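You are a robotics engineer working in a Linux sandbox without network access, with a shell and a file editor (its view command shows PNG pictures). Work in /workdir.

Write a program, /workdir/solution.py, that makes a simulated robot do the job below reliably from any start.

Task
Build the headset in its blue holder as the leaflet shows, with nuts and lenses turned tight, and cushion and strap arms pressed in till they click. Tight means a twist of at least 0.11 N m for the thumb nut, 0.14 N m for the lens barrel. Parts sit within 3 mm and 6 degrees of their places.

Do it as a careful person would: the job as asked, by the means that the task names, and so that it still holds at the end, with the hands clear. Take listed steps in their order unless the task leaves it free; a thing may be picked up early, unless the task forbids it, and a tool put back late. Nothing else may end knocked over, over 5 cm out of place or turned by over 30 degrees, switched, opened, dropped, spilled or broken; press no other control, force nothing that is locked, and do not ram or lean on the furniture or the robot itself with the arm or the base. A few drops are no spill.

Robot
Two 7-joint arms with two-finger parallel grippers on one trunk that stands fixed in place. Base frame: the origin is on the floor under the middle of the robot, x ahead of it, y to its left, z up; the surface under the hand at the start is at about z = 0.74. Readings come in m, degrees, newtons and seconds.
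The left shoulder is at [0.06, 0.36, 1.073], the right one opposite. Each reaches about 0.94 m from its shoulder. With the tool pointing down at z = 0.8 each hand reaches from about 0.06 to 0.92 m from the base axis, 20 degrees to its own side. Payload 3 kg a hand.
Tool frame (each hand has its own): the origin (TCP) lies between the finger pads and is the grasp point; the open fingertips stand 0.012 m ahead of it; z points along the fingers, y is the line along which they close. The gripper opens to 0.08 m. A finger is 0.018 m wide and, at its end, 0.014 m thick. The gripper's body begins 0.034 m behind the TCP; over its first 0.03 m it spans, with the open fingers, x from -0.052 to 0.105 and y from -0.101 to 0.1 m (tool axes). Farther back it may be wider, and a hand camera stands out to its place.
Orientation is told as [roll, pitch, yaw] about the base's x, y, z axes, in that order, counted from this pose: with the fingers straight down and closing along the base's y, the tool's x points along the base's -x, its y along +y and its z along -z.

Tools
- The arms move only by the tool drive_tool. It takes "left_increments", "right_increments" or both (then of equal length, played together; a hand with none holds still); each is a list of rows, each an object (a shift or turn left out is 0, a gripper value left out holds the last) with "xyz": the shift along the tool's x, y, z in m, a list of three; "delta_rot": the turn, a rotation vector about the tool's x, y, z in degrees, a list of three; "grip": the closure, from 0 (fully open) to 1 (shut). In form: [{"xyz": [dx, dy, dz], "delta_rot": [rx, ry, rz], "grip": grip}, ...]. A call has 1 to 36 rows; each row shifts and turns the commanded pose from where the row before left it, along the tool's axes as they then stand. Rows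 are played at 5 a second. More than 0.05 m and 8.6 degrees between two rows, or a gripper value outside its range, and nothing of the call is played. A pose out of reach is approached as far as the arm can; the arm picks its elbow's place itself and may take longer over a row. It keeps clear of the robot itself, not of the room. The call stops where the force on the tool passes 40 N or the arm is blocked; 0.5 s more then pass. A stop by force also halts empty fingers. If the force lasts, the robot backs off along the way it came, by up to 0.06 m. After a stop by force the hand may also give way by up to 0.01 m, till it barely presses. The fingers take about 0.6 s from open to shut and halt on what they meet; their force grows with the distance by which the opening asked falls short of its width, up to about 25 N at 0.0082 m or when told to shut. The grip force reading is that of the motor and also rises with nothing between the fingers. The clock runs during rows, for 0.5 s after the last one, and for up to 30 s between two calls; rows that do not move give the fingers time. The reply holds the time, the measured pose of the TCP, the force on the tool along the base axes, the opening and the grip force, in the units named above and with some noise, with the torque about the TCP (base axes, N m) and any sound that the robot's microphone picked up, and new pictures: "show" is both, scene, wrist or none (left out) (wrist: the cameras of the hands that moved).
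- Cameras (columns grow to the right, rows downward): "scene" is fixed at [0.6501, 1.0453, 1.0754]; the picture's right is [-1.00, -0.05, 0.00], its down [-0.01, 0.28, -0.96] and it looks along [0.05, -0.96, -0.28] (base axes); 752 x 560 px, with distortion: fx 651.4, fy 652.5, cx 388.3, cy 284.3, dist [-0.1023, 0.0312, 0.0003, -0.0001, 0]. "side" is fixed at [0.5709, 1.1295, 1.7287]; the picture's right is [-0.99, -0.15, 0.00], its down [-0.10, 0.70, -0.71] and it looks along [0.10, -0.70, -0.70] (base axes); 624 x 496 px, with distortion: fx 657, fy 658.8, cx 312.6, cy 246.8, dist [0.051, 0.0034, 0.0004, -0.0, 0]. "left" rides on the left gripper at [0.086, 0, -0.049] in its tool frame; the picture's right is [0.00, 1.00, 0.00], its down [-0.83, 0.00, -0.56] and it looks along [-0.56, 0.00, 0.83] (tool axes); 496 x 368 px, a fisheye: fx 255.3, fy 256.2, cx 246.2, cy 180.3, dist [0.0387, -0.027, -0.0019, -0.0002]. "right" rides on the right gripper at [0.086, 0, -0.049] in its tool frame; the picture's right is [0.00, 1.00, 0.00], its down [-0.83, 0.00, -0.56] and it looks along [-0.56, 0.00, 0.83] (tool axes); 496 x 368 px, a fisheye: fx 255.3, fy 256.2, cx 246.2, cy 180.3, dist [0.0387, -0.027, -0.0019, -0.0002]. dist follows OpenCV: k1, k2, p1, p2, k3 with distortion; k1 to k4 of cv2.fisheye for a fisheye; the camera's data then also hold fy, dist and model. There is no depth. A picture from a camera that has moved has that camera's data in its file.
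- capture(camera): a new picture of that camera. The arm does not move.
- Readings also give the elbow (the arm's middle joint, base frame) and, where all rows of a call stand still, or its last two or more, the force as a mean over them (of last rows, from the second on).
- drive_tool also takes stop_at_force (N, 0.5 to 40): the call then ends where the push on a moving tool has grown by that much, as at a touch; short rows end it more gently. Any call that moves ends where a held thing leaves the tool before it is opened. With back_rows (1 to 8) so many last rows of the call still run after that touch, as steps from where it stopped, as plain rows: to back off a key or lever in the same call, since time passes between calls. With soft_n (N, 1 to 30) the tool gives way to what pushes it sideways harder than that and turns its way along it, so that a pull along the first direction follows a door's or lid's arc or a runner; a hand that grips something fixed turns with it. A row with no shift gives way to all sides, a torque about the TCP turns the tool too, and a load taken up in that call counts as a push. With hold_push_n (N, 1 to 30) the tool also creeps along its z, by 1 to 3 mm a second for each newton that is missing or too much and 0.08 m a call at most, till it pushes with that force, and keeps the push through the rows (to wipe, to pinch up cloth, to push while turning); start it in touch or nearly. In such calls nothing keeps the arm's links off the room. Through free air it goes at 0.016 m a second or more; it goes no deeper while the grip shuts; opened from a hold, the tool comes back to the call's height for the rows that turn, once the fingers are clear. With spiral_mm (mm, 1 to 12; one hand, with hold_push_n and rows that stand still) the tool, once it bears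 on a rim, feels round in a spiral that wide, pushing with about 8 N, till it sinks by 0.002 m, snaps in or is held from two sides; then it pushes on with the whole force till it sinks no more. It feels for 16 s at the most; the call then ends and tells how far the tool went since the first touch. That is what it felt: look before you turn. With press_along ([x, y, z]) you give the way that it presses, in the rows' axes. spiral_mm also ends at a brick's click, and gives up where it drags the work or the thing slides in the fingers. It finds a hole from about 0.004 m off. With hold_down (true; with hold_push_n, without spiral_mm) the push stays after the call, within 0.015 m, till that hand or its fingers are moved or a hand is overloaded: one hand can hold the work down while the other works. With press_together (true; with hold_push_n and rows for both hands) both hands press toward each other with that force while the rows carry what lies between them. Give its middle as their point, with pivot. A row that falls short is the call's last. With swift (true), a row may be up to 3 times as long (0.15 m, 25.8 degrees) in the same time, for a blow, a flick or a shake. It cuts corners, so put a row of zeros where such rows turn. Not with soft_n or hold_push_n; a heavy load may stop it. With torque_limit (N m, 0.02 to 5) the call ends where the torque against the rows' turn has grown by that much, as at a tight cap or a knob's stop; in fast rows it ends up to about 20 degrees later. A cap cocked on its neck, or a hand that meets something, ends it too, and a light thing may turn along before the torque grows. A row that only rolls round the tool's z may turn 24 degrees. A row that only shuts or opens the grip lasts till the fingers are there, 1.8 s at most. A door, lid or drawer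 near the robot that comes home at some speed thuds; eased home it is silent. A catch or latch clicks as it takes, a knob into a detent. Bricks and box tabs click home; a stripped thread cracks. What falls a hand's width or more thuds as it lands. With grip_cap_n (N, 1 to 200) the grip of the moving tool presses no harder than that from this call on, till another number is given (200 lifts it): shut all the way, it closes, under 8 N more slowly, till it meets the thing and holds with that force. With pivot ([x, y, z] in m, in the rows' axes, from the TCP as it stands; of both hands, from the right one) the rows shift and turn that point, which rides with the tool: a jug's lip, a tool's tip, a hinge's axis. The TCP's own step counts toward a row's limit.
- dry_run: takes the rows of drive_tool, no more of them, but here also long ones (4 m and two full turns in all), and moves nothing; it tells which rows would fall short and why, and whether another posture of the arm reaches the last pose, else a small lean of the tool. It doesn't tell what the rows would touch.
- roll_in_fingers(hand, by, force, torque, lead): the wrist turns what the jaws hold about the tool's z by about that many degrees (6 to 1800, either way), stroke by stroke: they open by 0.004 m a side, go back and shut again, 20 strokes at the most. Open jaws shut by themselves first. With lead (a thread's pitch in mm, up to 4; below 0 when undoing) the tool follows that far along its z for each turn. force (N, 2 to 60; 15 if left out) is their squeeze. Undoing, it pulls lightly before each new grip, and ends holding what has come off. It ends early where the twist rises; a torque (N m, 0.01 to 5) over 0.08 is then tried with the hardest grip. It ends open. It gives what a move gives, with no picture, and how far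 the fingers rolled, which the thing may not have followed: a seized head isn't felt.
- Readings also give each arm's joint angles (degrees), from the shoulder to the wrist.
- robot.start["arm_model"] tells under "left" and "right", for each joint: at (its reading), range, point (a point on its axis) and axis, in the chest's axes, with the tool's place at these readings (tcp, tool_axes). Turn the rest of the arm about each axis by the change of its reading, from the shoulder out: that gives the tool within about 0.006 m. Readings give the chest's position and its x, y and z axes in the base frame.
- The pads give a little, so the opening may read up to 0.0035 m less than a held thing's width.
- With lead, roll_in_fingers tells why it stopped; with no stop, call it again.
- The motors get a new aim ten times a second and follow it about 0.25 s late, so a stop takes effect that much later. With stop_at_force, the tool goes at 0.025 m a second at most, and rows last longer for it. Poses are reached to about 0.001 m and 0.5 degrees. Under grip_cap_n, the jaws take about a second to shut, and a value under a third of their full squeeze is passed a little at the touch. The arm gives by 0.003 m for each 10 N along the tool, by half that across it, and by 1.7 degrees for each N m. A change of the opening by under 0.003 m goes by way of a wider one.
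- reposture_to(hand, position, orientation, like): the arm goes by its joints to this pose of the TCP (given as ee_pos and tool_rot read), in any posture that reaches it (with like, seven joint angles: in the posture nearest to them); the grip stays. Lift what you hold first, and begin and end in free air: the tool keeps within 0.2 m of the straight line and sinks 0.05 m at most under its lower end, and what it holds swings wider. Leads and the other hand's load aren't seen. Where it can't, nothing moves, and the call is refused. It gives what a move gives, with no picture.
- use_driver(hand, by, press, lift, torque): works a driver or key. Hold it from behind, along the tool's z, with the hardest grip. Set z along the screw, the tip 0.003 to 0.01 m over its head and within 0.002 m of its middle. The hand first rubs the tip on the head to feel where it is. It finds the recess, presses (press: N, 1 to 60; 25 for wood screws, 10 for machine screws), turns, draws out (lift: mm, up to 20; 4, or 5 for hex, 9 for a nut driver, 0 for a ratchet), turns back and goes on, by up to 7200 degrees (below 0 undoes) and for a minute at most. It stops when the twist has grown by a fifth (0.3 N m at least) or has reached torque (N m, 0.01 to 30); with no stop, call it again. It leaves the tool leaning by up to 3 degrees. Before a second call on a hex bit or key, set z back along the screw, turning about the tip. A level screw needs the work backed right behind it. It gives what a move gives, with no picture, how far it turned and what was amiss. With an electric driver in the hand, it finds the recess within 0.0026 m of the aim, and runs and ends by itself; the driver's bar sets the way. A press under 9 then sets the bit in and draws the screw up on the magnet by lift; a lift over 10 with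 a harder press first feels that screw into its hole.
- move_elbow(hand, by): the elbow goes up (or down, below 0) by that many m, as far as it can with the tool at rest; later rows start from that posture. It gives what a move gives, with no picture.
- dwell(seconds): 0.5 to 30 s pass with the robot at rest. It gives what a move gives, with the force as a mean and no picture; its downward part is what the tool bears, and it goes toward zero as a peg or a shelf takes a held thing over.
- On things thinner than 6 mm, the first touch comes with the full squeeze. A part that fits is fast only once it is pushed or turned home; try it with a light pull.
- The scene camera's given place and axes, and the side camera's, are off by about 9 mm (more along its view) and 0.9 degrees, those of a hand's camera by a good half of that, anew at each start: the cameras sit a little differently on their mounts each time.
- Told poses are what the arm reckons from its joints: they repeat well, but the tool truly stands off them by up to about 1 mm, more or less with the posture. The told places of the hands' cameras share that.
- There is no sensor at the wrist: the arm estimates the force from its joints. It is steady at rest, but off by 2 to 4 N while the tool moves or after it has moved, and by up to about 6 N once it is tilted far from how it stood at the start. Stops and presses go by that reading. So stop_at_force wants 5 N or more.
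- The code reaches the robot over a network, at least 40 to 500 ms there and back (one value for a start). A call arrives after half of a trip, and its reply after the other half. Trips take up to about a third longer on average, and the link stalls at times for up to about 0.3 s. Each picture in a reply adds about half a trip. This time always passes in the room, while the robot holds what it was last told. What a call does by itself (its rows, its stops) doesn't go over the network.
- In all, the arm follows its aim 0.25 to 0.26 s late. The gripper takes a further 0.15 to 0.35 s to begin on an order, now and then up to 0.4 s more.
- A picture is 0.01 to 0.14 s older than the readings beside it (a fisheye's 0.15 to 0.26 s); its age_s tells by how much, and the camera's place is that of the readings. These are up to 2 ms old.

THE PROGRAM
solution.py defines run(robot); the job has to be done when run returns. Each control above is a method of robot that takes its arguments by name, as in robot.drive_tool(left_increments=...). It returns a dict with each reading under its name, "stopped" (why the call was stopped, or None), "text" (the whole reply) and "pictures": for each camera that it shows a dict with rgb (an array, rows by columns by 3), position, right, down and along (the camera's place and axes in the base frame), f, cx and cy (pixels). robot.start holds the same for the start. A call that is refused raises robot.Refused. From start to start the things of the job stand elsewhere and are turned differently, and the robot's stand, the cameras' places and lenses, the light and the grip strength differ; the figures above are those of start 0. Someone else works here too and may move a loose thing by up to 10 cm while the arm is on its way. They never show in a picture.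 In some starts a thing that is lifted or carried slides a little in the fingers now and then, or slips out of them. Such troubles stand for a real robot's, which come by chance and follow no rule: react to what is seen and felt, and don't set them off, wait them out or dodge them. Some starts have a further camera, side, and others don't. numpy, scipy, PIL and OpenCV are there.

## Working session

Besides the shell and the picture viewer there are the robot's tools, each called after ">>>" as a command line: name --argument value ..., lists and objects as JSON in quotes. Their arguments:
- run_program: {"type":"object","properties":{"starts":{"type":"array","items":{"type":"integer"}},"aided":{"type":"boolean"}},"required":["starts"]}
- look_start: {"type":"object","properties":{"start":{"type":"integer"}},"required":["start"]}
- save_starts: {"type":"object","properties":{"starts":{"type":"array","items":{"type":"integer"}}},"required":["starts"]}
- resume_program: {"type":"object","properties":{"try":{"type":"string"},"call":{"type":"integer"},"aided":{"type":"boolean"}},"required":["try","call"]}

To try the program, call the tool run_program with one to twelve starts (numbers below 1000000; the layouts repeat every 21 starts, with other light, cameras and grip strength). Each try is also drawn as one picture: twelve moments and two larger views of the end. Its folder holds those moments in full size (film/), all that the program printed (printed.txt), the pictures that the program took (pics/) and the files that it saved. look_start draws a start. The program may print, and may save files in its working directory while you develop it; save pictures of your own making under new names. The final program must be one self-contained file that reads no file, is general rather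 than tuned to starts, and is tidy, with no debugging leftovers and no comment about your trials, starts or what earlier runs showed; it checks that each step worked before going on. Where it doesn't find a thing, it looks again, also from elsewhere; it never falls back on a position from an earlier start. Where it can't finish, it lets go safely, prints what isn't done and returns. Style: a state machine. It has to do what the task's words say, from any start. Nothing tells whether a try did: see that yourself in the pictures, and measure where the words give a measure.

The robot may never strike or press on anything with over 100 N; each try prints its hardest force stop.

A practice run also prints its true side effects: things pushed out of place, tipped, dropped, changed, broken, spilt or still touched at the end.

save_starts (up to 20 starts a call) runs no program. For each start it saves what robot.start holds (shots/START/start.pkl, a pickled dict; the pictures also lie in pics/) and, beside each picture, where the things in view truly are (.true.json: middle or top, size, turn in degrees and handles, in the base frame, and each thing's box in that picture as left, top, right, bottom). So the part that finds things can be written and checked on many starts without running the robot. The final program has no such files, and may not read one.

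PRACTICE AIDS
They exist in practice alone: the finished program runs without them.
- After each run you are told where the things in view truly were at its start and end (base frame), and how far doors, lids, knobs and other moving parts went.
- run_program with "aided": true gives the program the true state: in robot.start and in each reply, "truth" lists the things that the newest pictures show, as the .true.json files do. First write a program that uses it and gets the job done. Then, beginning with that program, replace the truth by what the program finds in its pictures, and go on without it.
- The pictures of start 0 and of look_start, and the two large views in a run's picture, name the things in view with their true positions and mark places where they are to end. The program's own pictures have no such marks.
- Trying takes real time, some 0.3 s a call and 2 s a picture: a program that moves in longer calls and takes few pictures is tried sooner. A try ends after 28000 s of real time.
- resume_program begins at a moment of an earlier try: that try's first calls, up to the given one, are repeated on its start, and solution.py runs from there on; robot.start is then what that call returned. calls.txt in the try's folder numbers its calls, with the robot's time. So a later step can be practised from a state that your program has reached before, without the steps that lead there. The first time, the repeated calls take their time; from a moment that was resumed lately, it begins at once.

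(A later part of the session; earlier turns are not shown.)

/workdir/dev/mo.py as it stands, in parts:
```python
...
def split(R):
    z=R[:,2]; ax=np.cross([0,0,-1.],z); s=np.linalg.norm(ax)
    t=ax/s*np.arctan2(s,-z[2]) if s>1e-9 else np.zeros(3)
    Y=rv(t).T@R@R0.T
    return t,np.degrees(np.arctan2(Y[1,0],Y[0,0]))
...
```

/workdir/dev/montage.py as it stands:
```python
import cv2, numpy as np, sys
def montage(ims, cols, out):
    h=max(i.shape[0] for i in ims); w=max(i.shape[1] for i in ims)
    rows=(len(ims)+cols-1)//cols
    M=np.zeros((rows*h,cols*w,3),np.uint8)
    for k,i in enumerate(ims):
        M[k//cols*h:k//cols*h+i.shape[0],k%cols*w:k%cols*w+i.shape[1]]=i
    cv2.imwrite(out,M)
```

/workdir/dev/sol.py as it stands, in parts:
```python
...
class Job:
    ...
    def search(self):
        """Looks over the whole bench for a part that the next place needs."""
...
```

View /workdir/v/a.png

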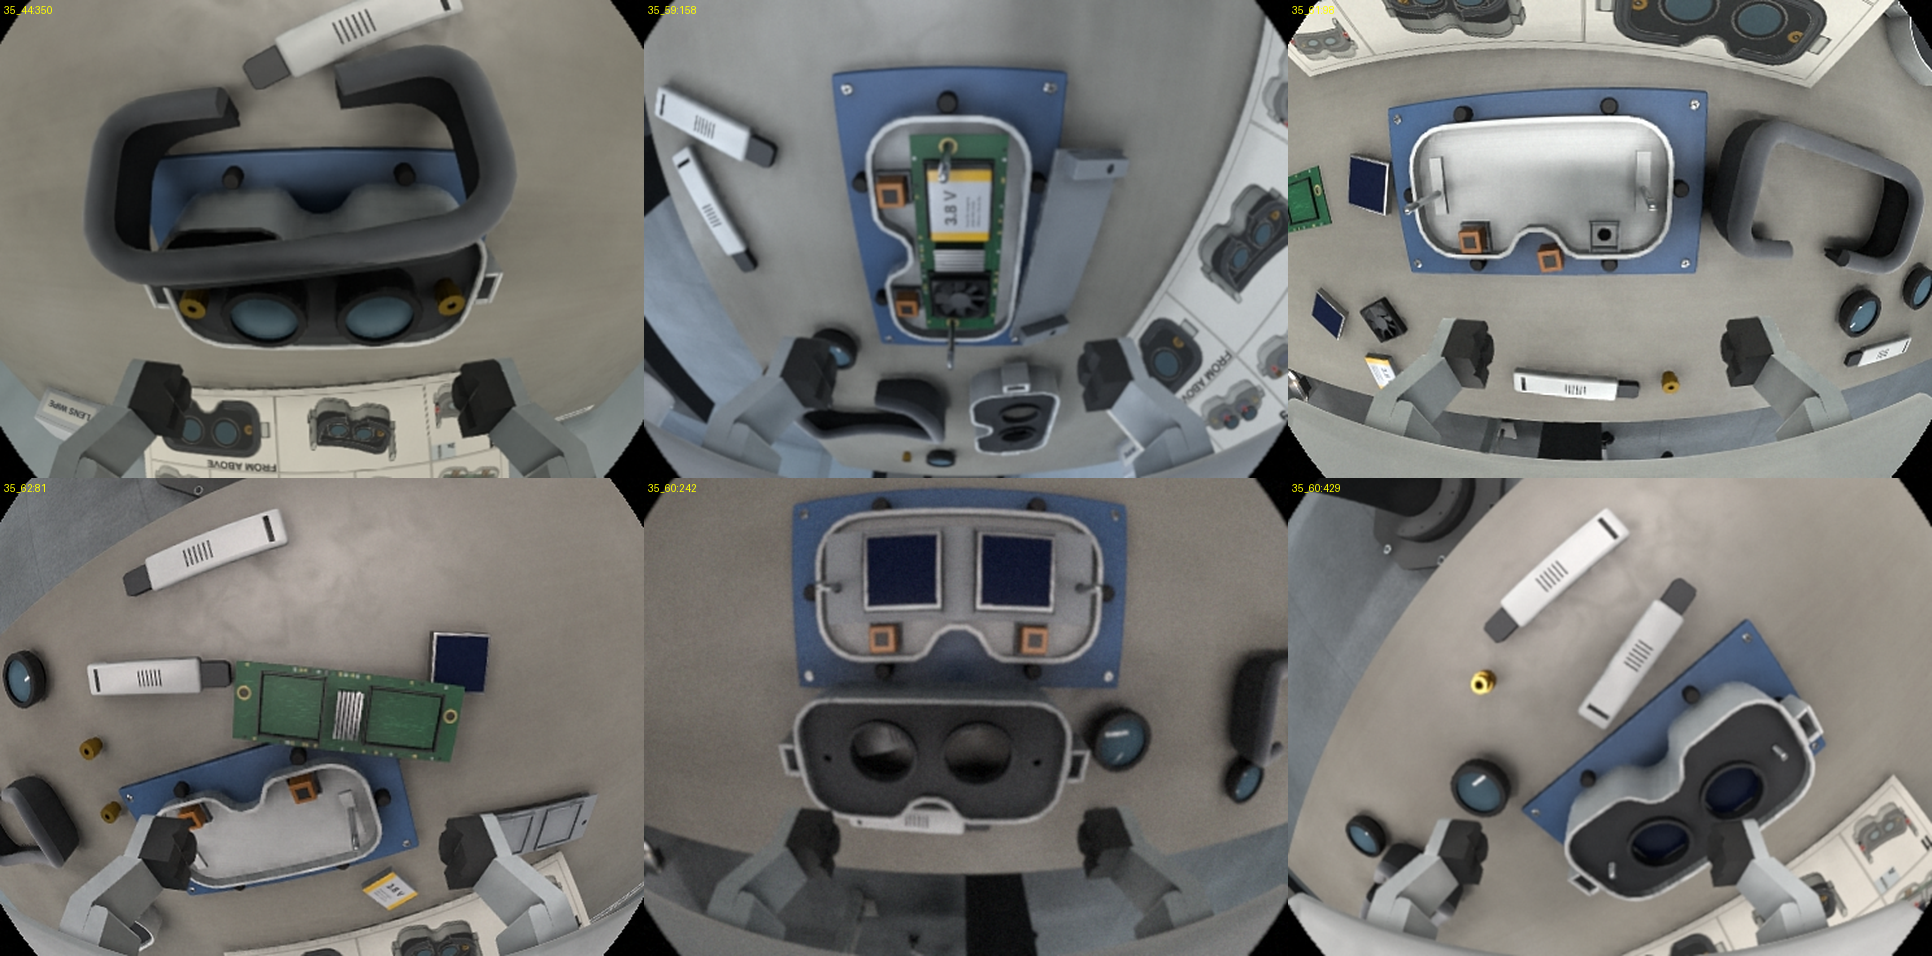

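```bash
cd /workdir; cat > dev/sg.sh <<'E'
#!/bin/bash
# sg.sh RUN from to [width]: compact log between two call numbers
r=${1%%_*}; s=${1#*_}
awk -v a=$2 -v b=$3 '{if(match($0,/^  #[0-9]+/)) n=substr($0,4,RLENGTH-3)+0; else if(match($0,/fit p[0-9]+/)) n=substr($0,RSTART+5,RLENGTH-5)+0; if(n>=a&&n<=b) print}' /workdir/runs/$(printf %03d $((10#$r)))_start$s/log.txt | sed 's/ Tz [-0-9.]* q\(7 [-0-9]*\|\[[^]]*\]\)//; s/^ *//' | grep -v "^CHOOSE" | cut -c1-${4:-150}
E
chmod +x dev/sg.sh; dev/sg.sh 35_57 104 136
```

```text
#104 236s L 3r  [884.6 109.4 781.6] [-0.2 30.0 161.9] w54.0 F [0.0 1.6 0.4] 
#105 239s L 7r saf=8.0 [885.1 109.1 759.4] [-0.2 30.0 161.9] w54.0 F [-0.1 1.0 1.1] 
#106 240s L 2r  [885.1 109.1 759.5] [-0.2 30.0 161.9] w39.0 F [0.1 1.0 1.5] 
TRUE cooling fan [0.895, 0.106, 0.745] yaw 162.0 tilt 0 [0.74, 0.75]
fit p107 fan sup 0.62 n58 [-0.62 0.15 -0.01 -0.00 -0.00 -0.03]
CARRY @107
#108 249s L 36r  [795.6 44.2 827.8] pg[-24.45 32.25 49.59 39.09 8.90 -62.98] w39.0 F [0.2 1.1 1.4] 
#109 252s L 12r  [765.8 23.0 795.1] pg[-0.93 0.18 18.06 0.00 -0.30 -0.24] w39.0 F [-0.1 0.3 0.2] 
INSERT @109
TRUE cooling fan [0.766, 0.012, 0.781] yaw 90.0 tilt 0 [0.776, 0.786]
fit p110 fan sup 0.67 n58 [0.45 0.03 0.21 -0.01 -0.19 0.06]
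fit p110 fan sup 0.67 n58 [0.37 0.06 0.37 -0.03 -0.51 0.18]
fit p110 fan sup 0.66 n58 [0.43 0.07 0.34 -0.02 -0.33 0.19]
fit p110 cover sup 0.63 n357 [0.93 -0.20 -0.01 0.00 0.01 -0.08]
#111 254s L 2r  [765.4 21.1 786.0] pg[-0.49 0.02 9.12 0.01 -0.12 -0.09] w39.0 F [0.0 1.4 0.8] 
#112 256s L 7r saf=8.0 [766.1 20.9 777.9] pg[-0.25 0.72 1.04 0.01 -0.22 -0.09] w39.0 F [-0.6 2.0 6.5] 
TRUE cooling fan [0.766, 0.01, 0.764] yaw 90.0 tilt 0 [0.758, 0.769]
fit p113 fan sup 0.47 n59 [0.10 -0.06 -0.07 -0.03 -0.10 0.07]
fit p113 fan sup 0.54 n58 [-1.45 0.09 2.72 0.00 2.95 -0.03]
fit p113 fan sup 0.51 n66 [-1.25 0.12 2.74 0.06 4.31 0.08]
fit p113 cover sup 0.63 n314 [0.22 0.35 -0.12 -0.00 0.00 0.04]
#114 258s L 3r saf=8.0 [766.5 21.1 778.0] pg[1.00 0.66 3.85 0.01 -0.46 -0.07] w39.0 F [-1.5 2.1 9.4] 
#115 262s L 17r saf=20.0 [766.2 22.9 777.9] pg[-0.86 0.33 3.70 -0.08 -0.26 -0.12] w39.0 F [-0.6 1.1 6.5] 
#116 263s L 2r  [766.5 23.0 778.2] pg[-1.02 0.63 3.95 -0.08 -0.06 -0.12] w39.0 F [-0.2 -0.7 1.0] 
#117 265s L 5r saf=8.0 [767.1 23.0 777.8] pg[-0.96 1.26 3.60 0.01 -0.26 -0.07] w39.0 F [-0.5 1.1 1.5] STOP 5 force
#118 267s L 6r  [766.9 23.2 794.3] pg[-1.16 1.04 20.10 0.01 -0.26 -0.17] w39.0 F [1.2 1.5 1.4] 
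INSERT @118
TRUE cooling fan [0.767, 0.013, 0.78] yaw 90.0 tilt 1 [0.774, 0.785]
fit p119 fan sup 0.24 n58 [0.29 0.23 0.12 0.03 -0.08 -0.07]
fit p119 fan sup 0.62 n58 [1.21 -0.03 -1.21 -0.07 -4.28 0.19]
fit p119 fan sup 0.62 n58 [0.83 -0.06 -1.13 -0.07 -5.98 0.24]
fit p119 cover sup 0.48 n363 [-1.63 0.77 0.11 -0.00 -0.00 -0.12]
#120 268s L 2r  [766.9 21.3 784.6] pg[1.21 0.37 9.09 -0.10 -0.18 0.05] w39.0 F [0.2 1.4 1.1] 
#121 271s L 7r saf=8.0 [767.8 21.0 778.1] pg[1.57 1.29 2.63 -0.01 -0.38 0.01] w39.0 F [0.7 1.5 2.5] STOP 7 force
#122 275s L 17r saf=20.0 [766.5 22.4 777.9] pg[0.14 0.02 2.41 0.07 -0.28 0.06] w39.0 F [1.0 3.1 6.6] 
#123 276s L 2r  [765.9 22.7 778.1] pg[-0.13 -0.62 2.63 -0.01 -0.38 0.01] w39.0 F [0.0 2.5 2.4] 
#124 278s L 4r saf=8.0 [766.4 22.4 778.1] pg[0.17 -0.12 2.63 -0.01 -0.38 0.01] w39.0 F [0.2 1.7 2.5] STOP 4 force
TRUE cooling fan [0.766, 0.011, 0.765] yaw 90.0 tilt 6 [0.758, 0.772]
fit p125 fan sup 0.42 n59 [0.19 -0.03 0.04 -0.03 -0.06 0.09]
fit p125 fan sup 0.51 n59 [-1.20 0.08 1.53 0.03 2.57 -0.03]
fit p125 fan sup 0.54 n66 [-0.17 -0.31 2.14 -0.05 7.93 -0.03]
fit p125 cover sup 0.59 n323 [0.47 0.04 -0.15 -0.00 0.00 0.22]
#126 280s L 5r saf=8.0 [767.0 21.8 778.1] pg[1.85 0.23 4.30 0.05 -1.25 -0.20] w39.0 F [1.0 2.1 2.1] STOP 4 force
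#127 284s L 17r saf=20.0 [766.5 23.6 777.6] pg[-0.44 -0.23 3.41 -0.04 0.45 0.05] w39.0 F [0.2 -0.6 5.9] 
#128 285s L 2r  [766.6 23.5 777.6] pg[-0.37 -0.14 3.38 -0.13 0.55 0.10] w39.0 F [0.3 1.1 4.7] 
#129 287s L 4r saf=8.0 [766.7 23.5 777.4] pg[-0.25 0.07 3.28 0.31 0.15 0.04] w39.0 F [-1.0 0.4 11.7] 
#130 291s L 17r saf=20.0 [767.3 23.6 777.6] pg[-0.35 0.65 3.48 0.31 0.15 -0.06] w39.0 F [1.2 0.1 7.4] 
#131 292s L 2r  [767.2 23.5 777.7] pg[-0.28 0.53 3.55 0.23 0.25 -0.01] w39.0 F [0.3 1.0 3.4] 
#132 293s L 4r saf=8.0 [767.6 23.5 777.7] pg[-0.25 0.89 3.58 0.05 0.15 -0.01] w39.0 F [0.6 1.4 3.0] STOP 4 force
#133 295s L 5r  [767.5 23.7 792.2] pg[-0.45 0.82 18.08 0.14 0.15 0.04] w39.0 F [-0.3 1.9 1.9] 
INSERT @133
TRUE cooling fan [0.767, 0.013, 0.779] yaw 90.0 tilt 3 [0.773, 0.785]
fit p134 fan sup 0.36 n58 [0.06 -0.14 -0.03 -0.04 -0.00 0.07]
fit p134 fan sup 0.52 n58 [0.79 -0.12 1.59 0.01 -2.83 0.14]
fit p134 fan sup 0.56 n58 [0.40 -0.14 1.32 -0.01 -5.67 0.05]
fit p134 cover sup 0.48 n353 [-0.25 0.35 -0.31 -0.00 0.01 0.20]
#135 297s L 2r  [767.4 23.7 781.9] pg[-1.03 0.38 9.34 0.12 0.08 -0.01] w39.0 F [-0.4 1.6 1.0] 
#136 299s L 7r saf=8.0 [767.8 24.2 778.0] pg[-1.53 0.75 5.44 0.03 0.08 -0.06] w39.0 F [-0.8 1.7 2.2] STOP 6 force
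```

```bash
cd /workdir; dev/sg.sh 35_60 240 290 | grep -v "seen p"
```

```text
#240 540s R 3r  [674.0 99.6 881.3] [0.1 29.9 -179.9] w0.0 F [2.2 0.0 0.2] 
RELOCATE @240
#241 542s R 6r  [679.4 98.2 897.1] [-0.2 15.2 -179.8] w79.9 F [0.4 0.2 1.0] 
TRUE visor housing [0.647, 0.119, 0.761] yaw -91.0 tilt 5 [0.74, 0.782]
TRUE visor housing [0.647, 0.119, 0.761] yaw -91.0 tilt 5 [0.74, 0.782]
#244 549s R 13r  [675.7 91.2 896.6] [0.1 14.8 120.1] w79.9 F [1.5 0.1 1.4] 
TRUE visor housing [0.647, 0.119, 0.761] yaw -91.0 tilt 5 [0.74, 0.782]
APPROACH @245 visor housing <- visor housing left tilt 0 final cost 0.8 open 39 [645.0 118.2 -90.9]
#246 558s R 27r  [599.2 -660.1 1020.7] [-0.1 0.0 -0.1] w79.9 F [3.3 -0.4 1.2] 
#247 563s L 21r  [653.7 117.8 818.1] [0.1 0.1 -0.6] w38.9 F [1.3 -0.9 1.2] 
TRUE visor housing [0.647, 0.119, 0.761] yaw -91.0 tilt 5 [0.74, 0.782]
fit p248 visor housing sup 0.20 n639 [-0.00 0.90 0.03 -0.00 0.00 0.29]
fit p248 visor housing sup 0.21 n640 [-0.02 0.71 0.01 -0.00 -0.00 0.54]
RELOCATE @248
#249 566s L 8r  [636.5 117.5 896.8] [0.3 14.8 -0.2] w79.9 F [1.5 -2.6 0.6] 
TRUE visor housing [0.647, 0.119, 0.761] yaw -91.0 tilt 5 [0.74, 0.782]
#251 572s L 13r  [641.2 111.2 896.8] [-0.2 14.9 59.6] w79.9 F [0.0 -1.3 1.4] 
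TRUE visor housing [0.647, 0.119, 0.761] yaw -91.0 tilt 5 [0.74, 0.782]
#253 577s L 13r  [636.2 117.7 896.7] [0.0 15.1 -0.1] w79.9 F [0.7 -1.5 -0.8] 
TRUE visor housing [0.647, 0.119, 0.761] yaw -91.0 tilt 5 [0.74, 0.782]
APPROACH @254 visor housing <- visor housing left tilt 0 final cost 0.8 open 39 [645.1 118.2 -90.3]
#255 587s L 31r  [652.2 118.6 817.7] [0.2 -0.2 179.4] w39.4 F [0.3 0.2 -0.2] 
TRUE visor housing [0.647, 0.119, 0.761] yaw -91.0 tilt 5 [0.74, 0.782]
fit p256 visor housing sup 0.24 n632 [-0.21 -3.98 0.13 0.02 -0.00 -0.06]
fit p256 visor housing sup 0.25 n634 [-0.21 -4.18 0.02 0.00 -0.00 -0.04]
PICK @256
#257 589s L 3r  [647.9 118.5 795.2] [0.2 -0.2 179.4] w39.4 F [1.6 -2.2 0.3] 
#258 592s L 7r saf=8.0 [648.4 118.3 773.7] [-0.2 0.0 179.4] w39.4 F [-0.1 0.2 0.6] 
#259 593s L 2r  [648.4 118.3 773.8] [-0.2 0.0 179.4] w24.7 F [0.3 0.0 0.2] 
TRUE visor housing [0.643, 0.118, 0.761] yaw -91.0 tilt 5 [0.74, 0.782]
fit p260 visor housing sup 0.13 n531 [-0.27 -0.17 0.01 0.00 -0.00 -0.05]
CARRY @260
#261 596s L 7r  [677.5 98.8 849.3] pg[-0.27 -90.26 54.10 -0.00 0.00 0.04] w24.7 F [-0.4 -1.4 -0.4] 
TRUE visor housing [0.672, 0.099, 0.836] yaw -91.0 tilt 5 [0.816, 0.857]
fit p262 visor housing sup 0.12 n528 [0.01 -0.07 0.05 -0.16 -0.04 -0.01]
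fit p262 visor housing sup 0.57 n518 [-0.70 -0.02 3.82 0.19 4.37 -0.02]
fit p262 visor housing sup 0.57 n518 [-0.92 -0.01 3.92 0.19 4.50 -0.02]
fit p262 cover sup 0.61 n678 [-1.27 -0.13 0.13 0.00 -0.00 0.09]
#263 599s L 4r  [767.1 99.6 823.6] pg[0.13 0.60 32.13 0.27 0.10 0.00] w24.7 F [1.4 -0.5 -0.3] 
INSERT @263
TRUE visor housing [0.761, 0.1, 0.811] yaw -91.0 tilt 1 [0.793, 0.829]
fit p264 visor housing sup 0.56 n517 [-0.11 -0.03 0.02 -0.00 -0.03 -0.03]
fit p264 visor housing sup 0.56 n516 [-0.33 -0.02 0.11 -0.02 0.05 -0.05]
fit p264 visor housing sup 0.56 n518 [-0.40 -0.03 0.12 -0.02 0.10 -0.05]
fit p264 cover sup 0.34 n301 [0.65 -0.11 0.25 0.00 -0.00 -0.06]
#265 602s L 2r  [766.4 99.0 815.3] pg[0.25 -0.05 23.89 -0.05 -0.29 -0.03] w24.7 F [2.5 -0.4 -1.1] 
#266 605s L 14r saf=8.0 [767.5 99.0 795.7] pg[0.32 1.05 4.29 -0.05 -0.39 0.08] w24.7 F [1.0 -0.5 1.4] STOP 13 force
#267 610s L 17r saf=20.0 [765.6 99.9 795.9] pg[-0.94 -0.75 4.47 0.15 0.30 0.13] w24.7 F [1.8 0.6 4.0] 
#268 611s L 2r  [764.7 100.3 796.1] pg[-1.40 -1.70 4.68 0.05 0.40 0.12] w24.7 F [2.2 -1.1 -0.1] 
#269 613s L 5r saf=8.0 [765.9 100.3 795.8] pg[-1.20 -0.34 4.35 0.35 0.00 0.05] w24.7 F [1.7 0.0 -0.6] STOP 5 force
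TRUE visor housing [0.76, 0.1, 0.783] yaw -90.0 tilt 1 [0.765, 0.801]
fit p270 visor housing sup 0.51 n513 [0.01 0.01 0.07 -0.03 -0.07 0.12]
fit p270 visor housing sup 0.51 n513 [0.01 -0.01 0.08 -0.03 -0.10 0.17]
fit p270 visor housing sup 0.51 n513 [0.02 -0.01 0.08 -0.03 -0.10 0.17]
fit p270 cover sup 0.33 n149 [0.08 1.86 -0.16 -0.01 -0.00 0.05]
#271 616s L 5r saf=8.0 [766.2 99.9 795.6] pg[-0.59 -0.03 4.21 0.38 -0.36 0.09] w24.7 F [1.5 -1.2 -0.8] STOP 4 force
#272 620s L 17r saf=20.0 [766.4 99.9 795.9] pg[-0.91 -0.20 4.59 -0.32 0.24 0.05] w24.7 F [1.8 1.4 2.6] 
#273 622s L 2r  [765.9 100.1 796.0] pg[-1.17 -0.75 4.70 -0.42 0.34 -0.06] w24.7 F [1.8 0.5 -1.0] 
#274 624s L 5r saf=8.0 [766.4 99.3 795.9] pg[-0.17 -0.15 4.58 -0.22 -0.06 -0.13] w24.7 F [2.2 0.9 -1.3] STOP 4 force
#275 626s L 8r  [765.5 99.5 823.2] pg[-0.41 -1.05 31.88 -0.22 0.04 -0.04] w24.7 F [1.9 0.0 -2.7] 
INSERT @275
TRUE visor housing [0.759, 0.099, 0.811] yaw -90.0 tilt 0 [0.793, 0.828]
fit p276 visor housing sup 0.56 n518 [-0.03 0.01 -0.02 0.05 0.06 0.10]
fit p276 visor housing sup 0.56 n517 [-0.09 -0.02 -0.02 0.06 0.10 0.16]
fit p276 visor housing sup 0.56 n518 [-0.10 -0.01 -0.02 0.06 0.11 0.15]
fit p276 cover sup 0.33 n323 [0.08 -0.32 0.05 0.00 -0.00 -0.30]
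#277 628s L 2r  [765.7 98.1 815.5] pg[0.69 -0.30 24.12 0.15 0.39 -0.17] w24.7 F [1.4 0.6 -2.2] 
#278 632s L 15r saf=8.0 [767.2 98.2 795.9] pg[0.69 1.26 4.51 0.24 0.19 -0.16] w24.7 F [0.6 0.0 0.8] STOP 13 force
#279 636s L 17r saf=20.0 [765.2 98.2 795.6] pg[0.98 -1.06 4.27 -0.36 -0.21 0.47] w24.7 F [0.4 0.1 3.7] 
#280 638s L 2r  [764.8 98.3 795.7] pg[0.85 -1.46 4.37 -0.36 -0.11 0.67] w24.7 F [4.1 -0.8 -0.4] 
#281 640s L 5r saf=8.0 [764.9 98.0 795.6] pg[1.17 -1.25 4.25 -0.16 -0.21 0.37] w24.7 F [1.7 0.0 -0.8] STOP 5 force
TRUE visor housing [0.759, 0.098, 0.783] yaw -90.0 tilt 0 [0.766, 0.801]
fit p282 visor housing sup 0.52 n512 [0.13 -0.00 0.15 0.10 0.14 0.01]
fit p282 visor housing sup 0.52 n513 [0.17 -0.01 0.15 0.11 0.12 0.01]
fit p282 visor housing sup 0.52 n512 [0.23 -0.02 0.14 0.11 0.09 0.02]
fit p282 cover sup 0.29 n153 [-0.14 1.79 -0.18 -0.01 0.01 0.12]
#283 643s L 5r saf=8.0 [766.5 98.1 795.8] pg[1.15 0.39 4.56 0.18 -0.41 0.29] w24.7 F [-0.2 -0.4 -1.5] STOP 5 force
#284 647s L 17r saf=20.0 [766.5 99.7 795.9] pg[-0.76 0.38 4.66 0.18 0.09 -0.15] w24.5 F [-0.1 -1.0 2.5] 
#285 648s L 2r  [766.6 99.7 796.1] pg[-0.81 0.43 4.87 0.08 0.19 -0.16] w24.5 F [0.0 -1.9 -0.5] 
#286 650s L 5r saf=8.0 [766.9 99.4 795.9] pg[-0.31 0.84 4.65 0.28 -0.21 -0.23] w24.5 F [-0.5 -1.9 -0.3] STOP 5 force
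#287 653s L 8r  [766.8 99.4 823.2] pg[-0.36 0.74 31.95 0.28 -0.11 -0.23] w24.5 F [0.8 -0.2 -2.5] 
INSERT @287
TRUE visor housing [0.761, 0.1, 0.811] yaw -91.0 tilt 1 [0.793, 0.829]
fit p288 visor housing sup 0.56 n516 [0.01 -0.04 -0.03 -0.05 0.04 0.03]
fit p288 visor housing sup 0.56 n516 [0.01 -0.04 -0.04 -0.05 0.04 0.04]
fit p288 visor housing sup 0.56 n516 [0.01 -0.03 -0.03 -0.05 0.04 0.03]
fit p288 cover sup 0.37 n297 [0.39 -0.05 0.19 0.01 -0.00 -0.06]
#289 655s L 2r  [766.1 100.0 815.0] pg[-1.52 -0.11 23.77 -0.08 0.14 -0.16] w24.5 F [1.1 -1.8 -1.0] 
#290 658s L 14r saf=8.0 [767.4 99.9 795.8] pg[-1.36 1.19 4.57 -0.09 0.04 -0.06] w24.5 F [0.5 0.1 0.8] STOP 13 force
```

```bash
cd /workdir; cat > dev/slides.py <<'E'
import sys,glob,re
for f in sorted(sum([glob.glob('/workdir/runs/%03d_start*/log.txt'%int(a)) for a in sys.argv[1:]],[])):
    L=open(f).read().split('\n'); out=[]; n=0; first=False; drop=False
    for i,l in enumerate(L):
        if l.startswith(('CARRY','SET_DOWN')) : n+=1
        if l.startswith('CARRY') and not L[i-1].startswith('  #'): first=True
        if l.startswith('DROP'): first=False
        if 'STOPPED' in l and 'left the' in l: out.append('DROP(%s)'%kind); first=False
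        if l.startswith('APPROACH'): kind=l.split('<-')[1].split()[0:2]; kind=kind[1][:3] if kind[1] not in('left','right') else kind[0][:3]
        if first and ' fit p' in l and i+2<len(L):
            try: s=[(float(re.search(r'sup ([\d.]+)',x)[1]),[float(v) for v in re.search(r'\[(.*)\]',x)[1].split()]) for x in L[i:i+3]]
            except Exception: continue
            first=False; b=max(s[1:])
            if b[0]>s[0][0]+.06 and (abs(b[1][2])>1.5 or abs(b[1][4])>2): out.append('%s:%.1f/%.1f/%.0f'%(kind,b[1][0],b[1][2],b[1][4]))
    print(f.split('/')[3],n,' '.join(out))
E
python3 dev/slides.py 27 28 31 35; dev/sg.sh 35_60 108 117 | grep "fit\|saf\|TRUE"; dev/sg.sh 35_57 148 154; dev/sg.sh 35_57 60 68
```

```text
027_start1 20 
027_start16 19 car:0.2/-4.8/0
028_start21 25 boa:0.5/-3.1/0 DROP(bat) DROP(arm) DROP(arm) arm:0.3/-4.1/-1
028_start25 22 
028_start28 14 
028_start32 25 scr:0.1/0.2/-5
028_start33 13 
028_start35 20 DROP(hou)
031_start45 22 
031_start48 19 hou:0.6/-1.4/3
031_start50 22 
031_start51 19 scr:0.3/-2.8/-0 DROP(arm)
031_start52 28 
031_start55 20 
035_start44 17 nut:0.7/-0.4/2
035_start57 30 DROP(bat) bat:-0.5/-1.1/-2 nut:0.5/-2.3/-1 bar:0.7/-0.3/3
035_start59 8 
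035_start60 19 boa:-0.5/-6.1/-2 hou:-0.7/3.8/4 nut:-0.2/-1.5/1 DROP(nut) DROP(nut)
035_start61 5 
035_start62 3 
fit p108 fan sup 0.56 n57 [0.03 -0.08 -0.08 -0.02 0.04 -0.01]
fit p108 fan sup 0.59 n58 [0.41 -0.07 -0.05 -0.06 0.39 -0.04]
fit p108 fan sup 0.60 n59 [0.87 -0.05 -0.33 -0.03 0.27 -0.06]
fit p108 cover sup 0.49 n492 [0.66 -0.07 0.19 -0.01 -0.00 -0.31]
#110 276s L 7r saf=8.0 [767.0 70.5 774.8] pg[0.26 0.40 1.15 0.18 0.07 -0.12] w39.4 F [0.8 -0.1 4.8] 
TRUE cooling fan [0.767, 0.059, 0.764] yaw 90.0 tilt 0 [0.758, 0.769]
fit p111 fan sup 0.40 n57 [0.12 -0.19 0.15 -0.04 -0.02 -0.09]
fit p111 fan sup 0.50 n57 [0.10 -0.12 0.81 -0.19 1.03 -0.08]
fit p111 fan sup 0.46 n59 [-0.05 -0.12 1.05 -0.19 2.80 -0.01]
fit p111 cover sup 0.50 n487 [0.05 0.34 0.15 -0.00 -0.03 -0.04]
#112 278s L 2r saf=8.0 [767.5 70.7 774.7] pg[0.08 0.42 1.85 0.10 0.10 -0.15] w39.4 F [-1.2 0.1 6.1] 
#113 282s L 17r saf=20.0 [767.5 72.0 775.0] pg[-1.22 0.40 2.15 -0.00 0.10 -0.16] w39.4 F [0.4 0.7 3.0] 
#115 285s L 4r saf=8.0 [768.2 71.6 774.9] pg[-0.82 1.12 2.05 0.10 0.10 -0.15] w39.4 F [-1.6 0.3 4.5] 
TRUE cooling fan [0.768, 0.06, 0.78] yaw 90.0 tilt 1 [0.775, 0.786]
fit p117 fan sup 0.53 n57 [-0.08 0.03 -0.16 0.05 0.08 0.01]
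fit p117 fan sup 0.57 n57 [0.30 0.10 -1.06 0.07 -1.12 0.16]
fit p117 fan sup 0.58 n58 [0.56 0.09 -1.37 0.08 -1.46 0.17]
fit p117 cover sup 0.50 n499 [-0.03 0.29 0.01 -0.01 0.00 -0.17]
#148 320s L 7r saf=8.0 [636.3 502.1 755.8] [-0.1 0.2 11.2] w50.1 F [0.5 1.7 0.1] 
#149 322s L 2r  [636.3 502.1 755.8] [-0.1 0.2 11.2] w35.1 F [0.7 1.5 -0.1] 
TRUE flat battery [0.626, 0.5, 0.745] yaw -169.0 tilt 0 [0.74, 0.75]
fit p150 battery sup 0.71 n89 [0.18 -0.14 -0.09 0.00 0.02 0.10]
CARRY @150
#151 326s L 19r  [705.7 269.2 782.1] pg[-188.14 -68.24 8.61 -0.10 -0.02 46.20] w0.0 F [0.1 0.6 -0.3] STOP 12: the held thing left the tool cmd=meas
STOPPED stopped in row 12 (left hand): the held thing left the tool; the commanded pose is now the measured one
RECOVER @151
#152 327s L 3r  [705.5 273.4 811.6] [-0.1 0.2 -43.5] w0.0 F [0.0 2.3 0.6] 
RELOCATE @152
#153 330s L 9r  [691.5 286.3 896.9] [0.1 14.9 -43.1] w80.1 F [-1.0 2.0 1.4] 
TRUE flat battery [0.665, 0.37, 0.745] yaw 152.0 tilt 0 [0.74, 0.75]
seen p154 battery [(0.5, '[665 370 152]')]
APPROACH @154 battery <- battery left tilt 10 stage cost 1.7 open 62 [665.0 369.9 152.3]
#60 154s L 2r  [725.8 96.6 775.7] pg[-0.07 0.39 0.28 0.05 -0.18 -0.00] w15.0 F [0.7 1.5 1.2] 
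#61 156s L 2r  [725.7 96.6 776.0] [0.2 30.3 -179.9] w21.0 F [0.1 1.8 -0.1] 
INSPECT @61
#62 157s L 4r  [725.3 97.0 816.6] [0.2 30.3 -179.9] w21.0 F [-0.2 0.7 0.2] 
TRUE camera module [0.726, 0.097, 0.76] yaw 0.0 tilt 0 [0.752, 0.768]
fit p63 cover sup 0.83 n283 [0.10 -0.12 0.36 0.00 -0.02 0.03]
fit p63 camera module sup 0.74 n65 [-0.12 -0.05 -0.03 -0.02 -0.01 -0.10]
fit p63 camera module sup 0.76 n65 [-0.12 -0.51 -0.63 -1.04 -0.00 -0.35]
APPROACH @63 right camera module <- camera module left tilt 30 final cost 1.1 open 30 [623.9 247.9 75.3]
#64 166s L 36r  [624.9 246.9 808.4] [0.1 30.1 -14.6] w30.0 F [-0.3 2.4 1.3] 
#65 167s L 1r  [624.9 246.9 808.6] [0.1 30.1 -14.6] w30.0 F [-0.2 2.1 1.4] 
TRUE camera module [0.55, 0.187, 0.748] yaw -16.0 tilt 0 [0.74, 0.756]
fit p66 camera module sup 0.15 n65 [-0.76 -0.56 0.01 0.00 -0.00 -0.49]
fit p66 camera module sup 0.18 n65 [1.85 -0.60 0.00 -0.00 0.00 0.15]
RELOCATE @66
#67 170s L 9r  [615.5 250.7 897.3] [-0.1 15.2 -14.7] w80.1 F [-0.6 1.0 0.4] 
TRUE camera module [0.55, 0.187, 0.748] yaw -16.0 tilt 0 [0.74, 0.756]
seen p68 camera module [(0.55, '[551 187 76]'), (0.12, '[547 175 77]'), (0.1, '[555 177 22]')]
APPROACH @68 right camera module <- camera module left tilt 30 final cost 1.1 open 30 [550.6 187.2 75.8]
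```

```bash
cd /workdir; cat > dev/seatz.py <<'E'
import sys,glob,re,collections,numpy as np
R=collections.defaultdict(list)
for f in sorted(sum([glob.glob('/workdir/runs/%03d_start*/log.txt'%int(a)) for a in sys.argv[1:]],[])):
    arm=False
    for l in open(f):
        if l.startswith('APPROACH'): x=l.split('<-')[1].split(); kind=' '.join(x[:x.index('tilt')-1]); hand=x[x.index('tilt')-1][0]
        if l.startswith('CARRY'): arm=True
        m=re.search(r'saf=8.0 .* pg\[(\S+) (\S+) (\S+) .* F \[\S+ \S+ (\S+)\]',l)
        if arm and m and float(m[3])<8: R[kind].append(float(m[3])); arm=False
        if l.startswith(('SET_DOWN','RECOVER')): arm=False
for k,v in R.items(): print('%-15s'%k,len(v),np.percentile(v,[0,10,50,80,90,100]).round(1))
E
python3 dev/seatz.py 27 28 31 35; cat dev/common.py | head -40; grep -n "def \|^SH\|^KIND" dev/dv.py
```

```text
camera module   39 [-0.4 -0.3 -0.1  0.1  0.2  0.6]
main board      19 [-0.6 -0.4 -0.   0.1  0.3  7.5]
fan             18 [-0.8 -0.1  0.4  1.6  3.8  4.5]
battery         17 [-0.1  0.1  0.2  0.5  0.5  0.5]
screen carrier  15 [0.2 0.2 0.2 0.4 0.5 1.2]
eye screen      30 [-0.   0.1  0.4  0.9  1.9  6.8]
visor housing   17 [-1.3 -0.6  0.3  3.9  4.2  5.4]
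thumb nut       28 [-1.1  4.7  4.9  5.2  5.3  5.5]
lens barrel     25 [0.  1.7 2.1 6.8 7.  7.2]
face cushion    11 [-0.4 -0.4  0.4  0.6  0.6  0.6]
strap arm       21 [-0.2 -0.1  1.1  1.6  1.6  2.2]
import json,pickle,glob,cv2
import numpy as np
def things(s):
    seen={}
    for f in sorted(glob.glob(f'/workdir/shots/{s}/pics/*.true.json')):
        for t in json.load(open(f))['things']: seen[(t['name'],tuple(t['centre']))]=t
    return list(seen.values())
def start(s): return pickle.load(open(f'/workdir/shots/{s}/start.pkl','rb'))
def loadpic(f):
    c=json.load(open(f[:-4]+'.json')); c={k:(np.array(v) if isinstance(v,list) else v) for k,v in c.items()}
    c['rgb']=cv2.imread(f)[:,:,::-1].copy(); return c
def project(c,P):
    P=np.asarray(P,float); R=np.stack([c['right'],c['down'],c['along']]); q=(P-c['position'])@R.T
    d=c['dist']
    if c['model']=='fisheye':
        r=np.hypot(q[...,0],q[...,1]); th=np.arctan2(r,q[...,2]); t2=th*th
        s=th*(1+t2*(d[0]+t2*(d[1]+t2*(d[2]+t2*d[3]))))/np.maximum(r,1e-12)
        x,y=q[...,0]*s,q[...,1]*s
    else:
        x,y=q[...,0]/q[...,2],q[...,1]/q[...,2]; r2=x*x+y*y; k=1+r2*(d[0]+r2*d[1]); x,y=x*k,y*k
    return np.stack([c['f']*x+c['cx'],c['fy']*y+c['cy']],-1)
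def ortho(c,x0,x1,y0,y1,z,res):
    xs=np.arange(x1,x0,-res); ys=np.arange(y1,y0,-res)
    X,Y=np.meshgrid(xs,ys,indexing='ij'); uv=project(c,np.stack([X,Y,np.full_like(X,z)],-1)).astype(np.float32)
    return cv2.remap(c['rgb'],uv[...,0],uv[...,1],cv2.INTER_CUBIC),X,Y
from scipy.spatial.transform import Rotation as Rot
def rays(c,uv):
    x=(uv[...,0]-c['cx'])/c['f']; y=(uv[...,1]-c['cy'])/c['fy']; td=np.hypot(x,y); th=td.copy(); d=c['dist']
    for _ in range(8):
        t2=th*th; th=td/(1+t2*(d[0]+t2*(d[1]+t2*(d[2]+t2*d[3]))))
    s=np.sin(th)/np.maximum(td,1e-12)
    return np.stack([x*s,y*s,np.cos(th)],-1)
def corrected(c,x):
    R=np.stack([c['right'],c['down'],c['along']],1); u,_,vt=np.linalg.svd(R); R=u@vt
    R2=R@Rot.from_rotvec(x[3:6]).as_matrix()
    return dict(c,position=c['position']+R@x[:3],right=R2[:,0],down=R2[:,1],along=R2[:,2])
def Rc(c): return np.stack([c['right'],c['down'],c['along']],1)
7:def told(c):
9:def mkview(c,mount=None,width=80): return View(c,told(c)@inverse(NOM),NOM if mount is None else mount,width)
10:def views(run,ns):
16:def overlay(v,things,others=(),sc=3,crop=True,gamma=.8,size=None):
28:SH={n:globals()[n+'_shape']() for n in 'cover holder camera board battery fan carrier screen housing nut lens cushion strap'.split()}
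29:KIND={'main board':'board','flat battery':'battery','cooling fan':'fan','screen carrier':'carrier','visor housing':'housing','camera module':'camera','eye screen':'screen','thumb nut':'nut','lens barrel':'lens','strap arm':'strap','face cushion':'cushion'}
30:def truth(s): return [(KIND[t['name']],placed(t['centre'][0]*1e3,t['centre'][1]*1e3,740,t['yaw'])) for t in common.things(s)]
```

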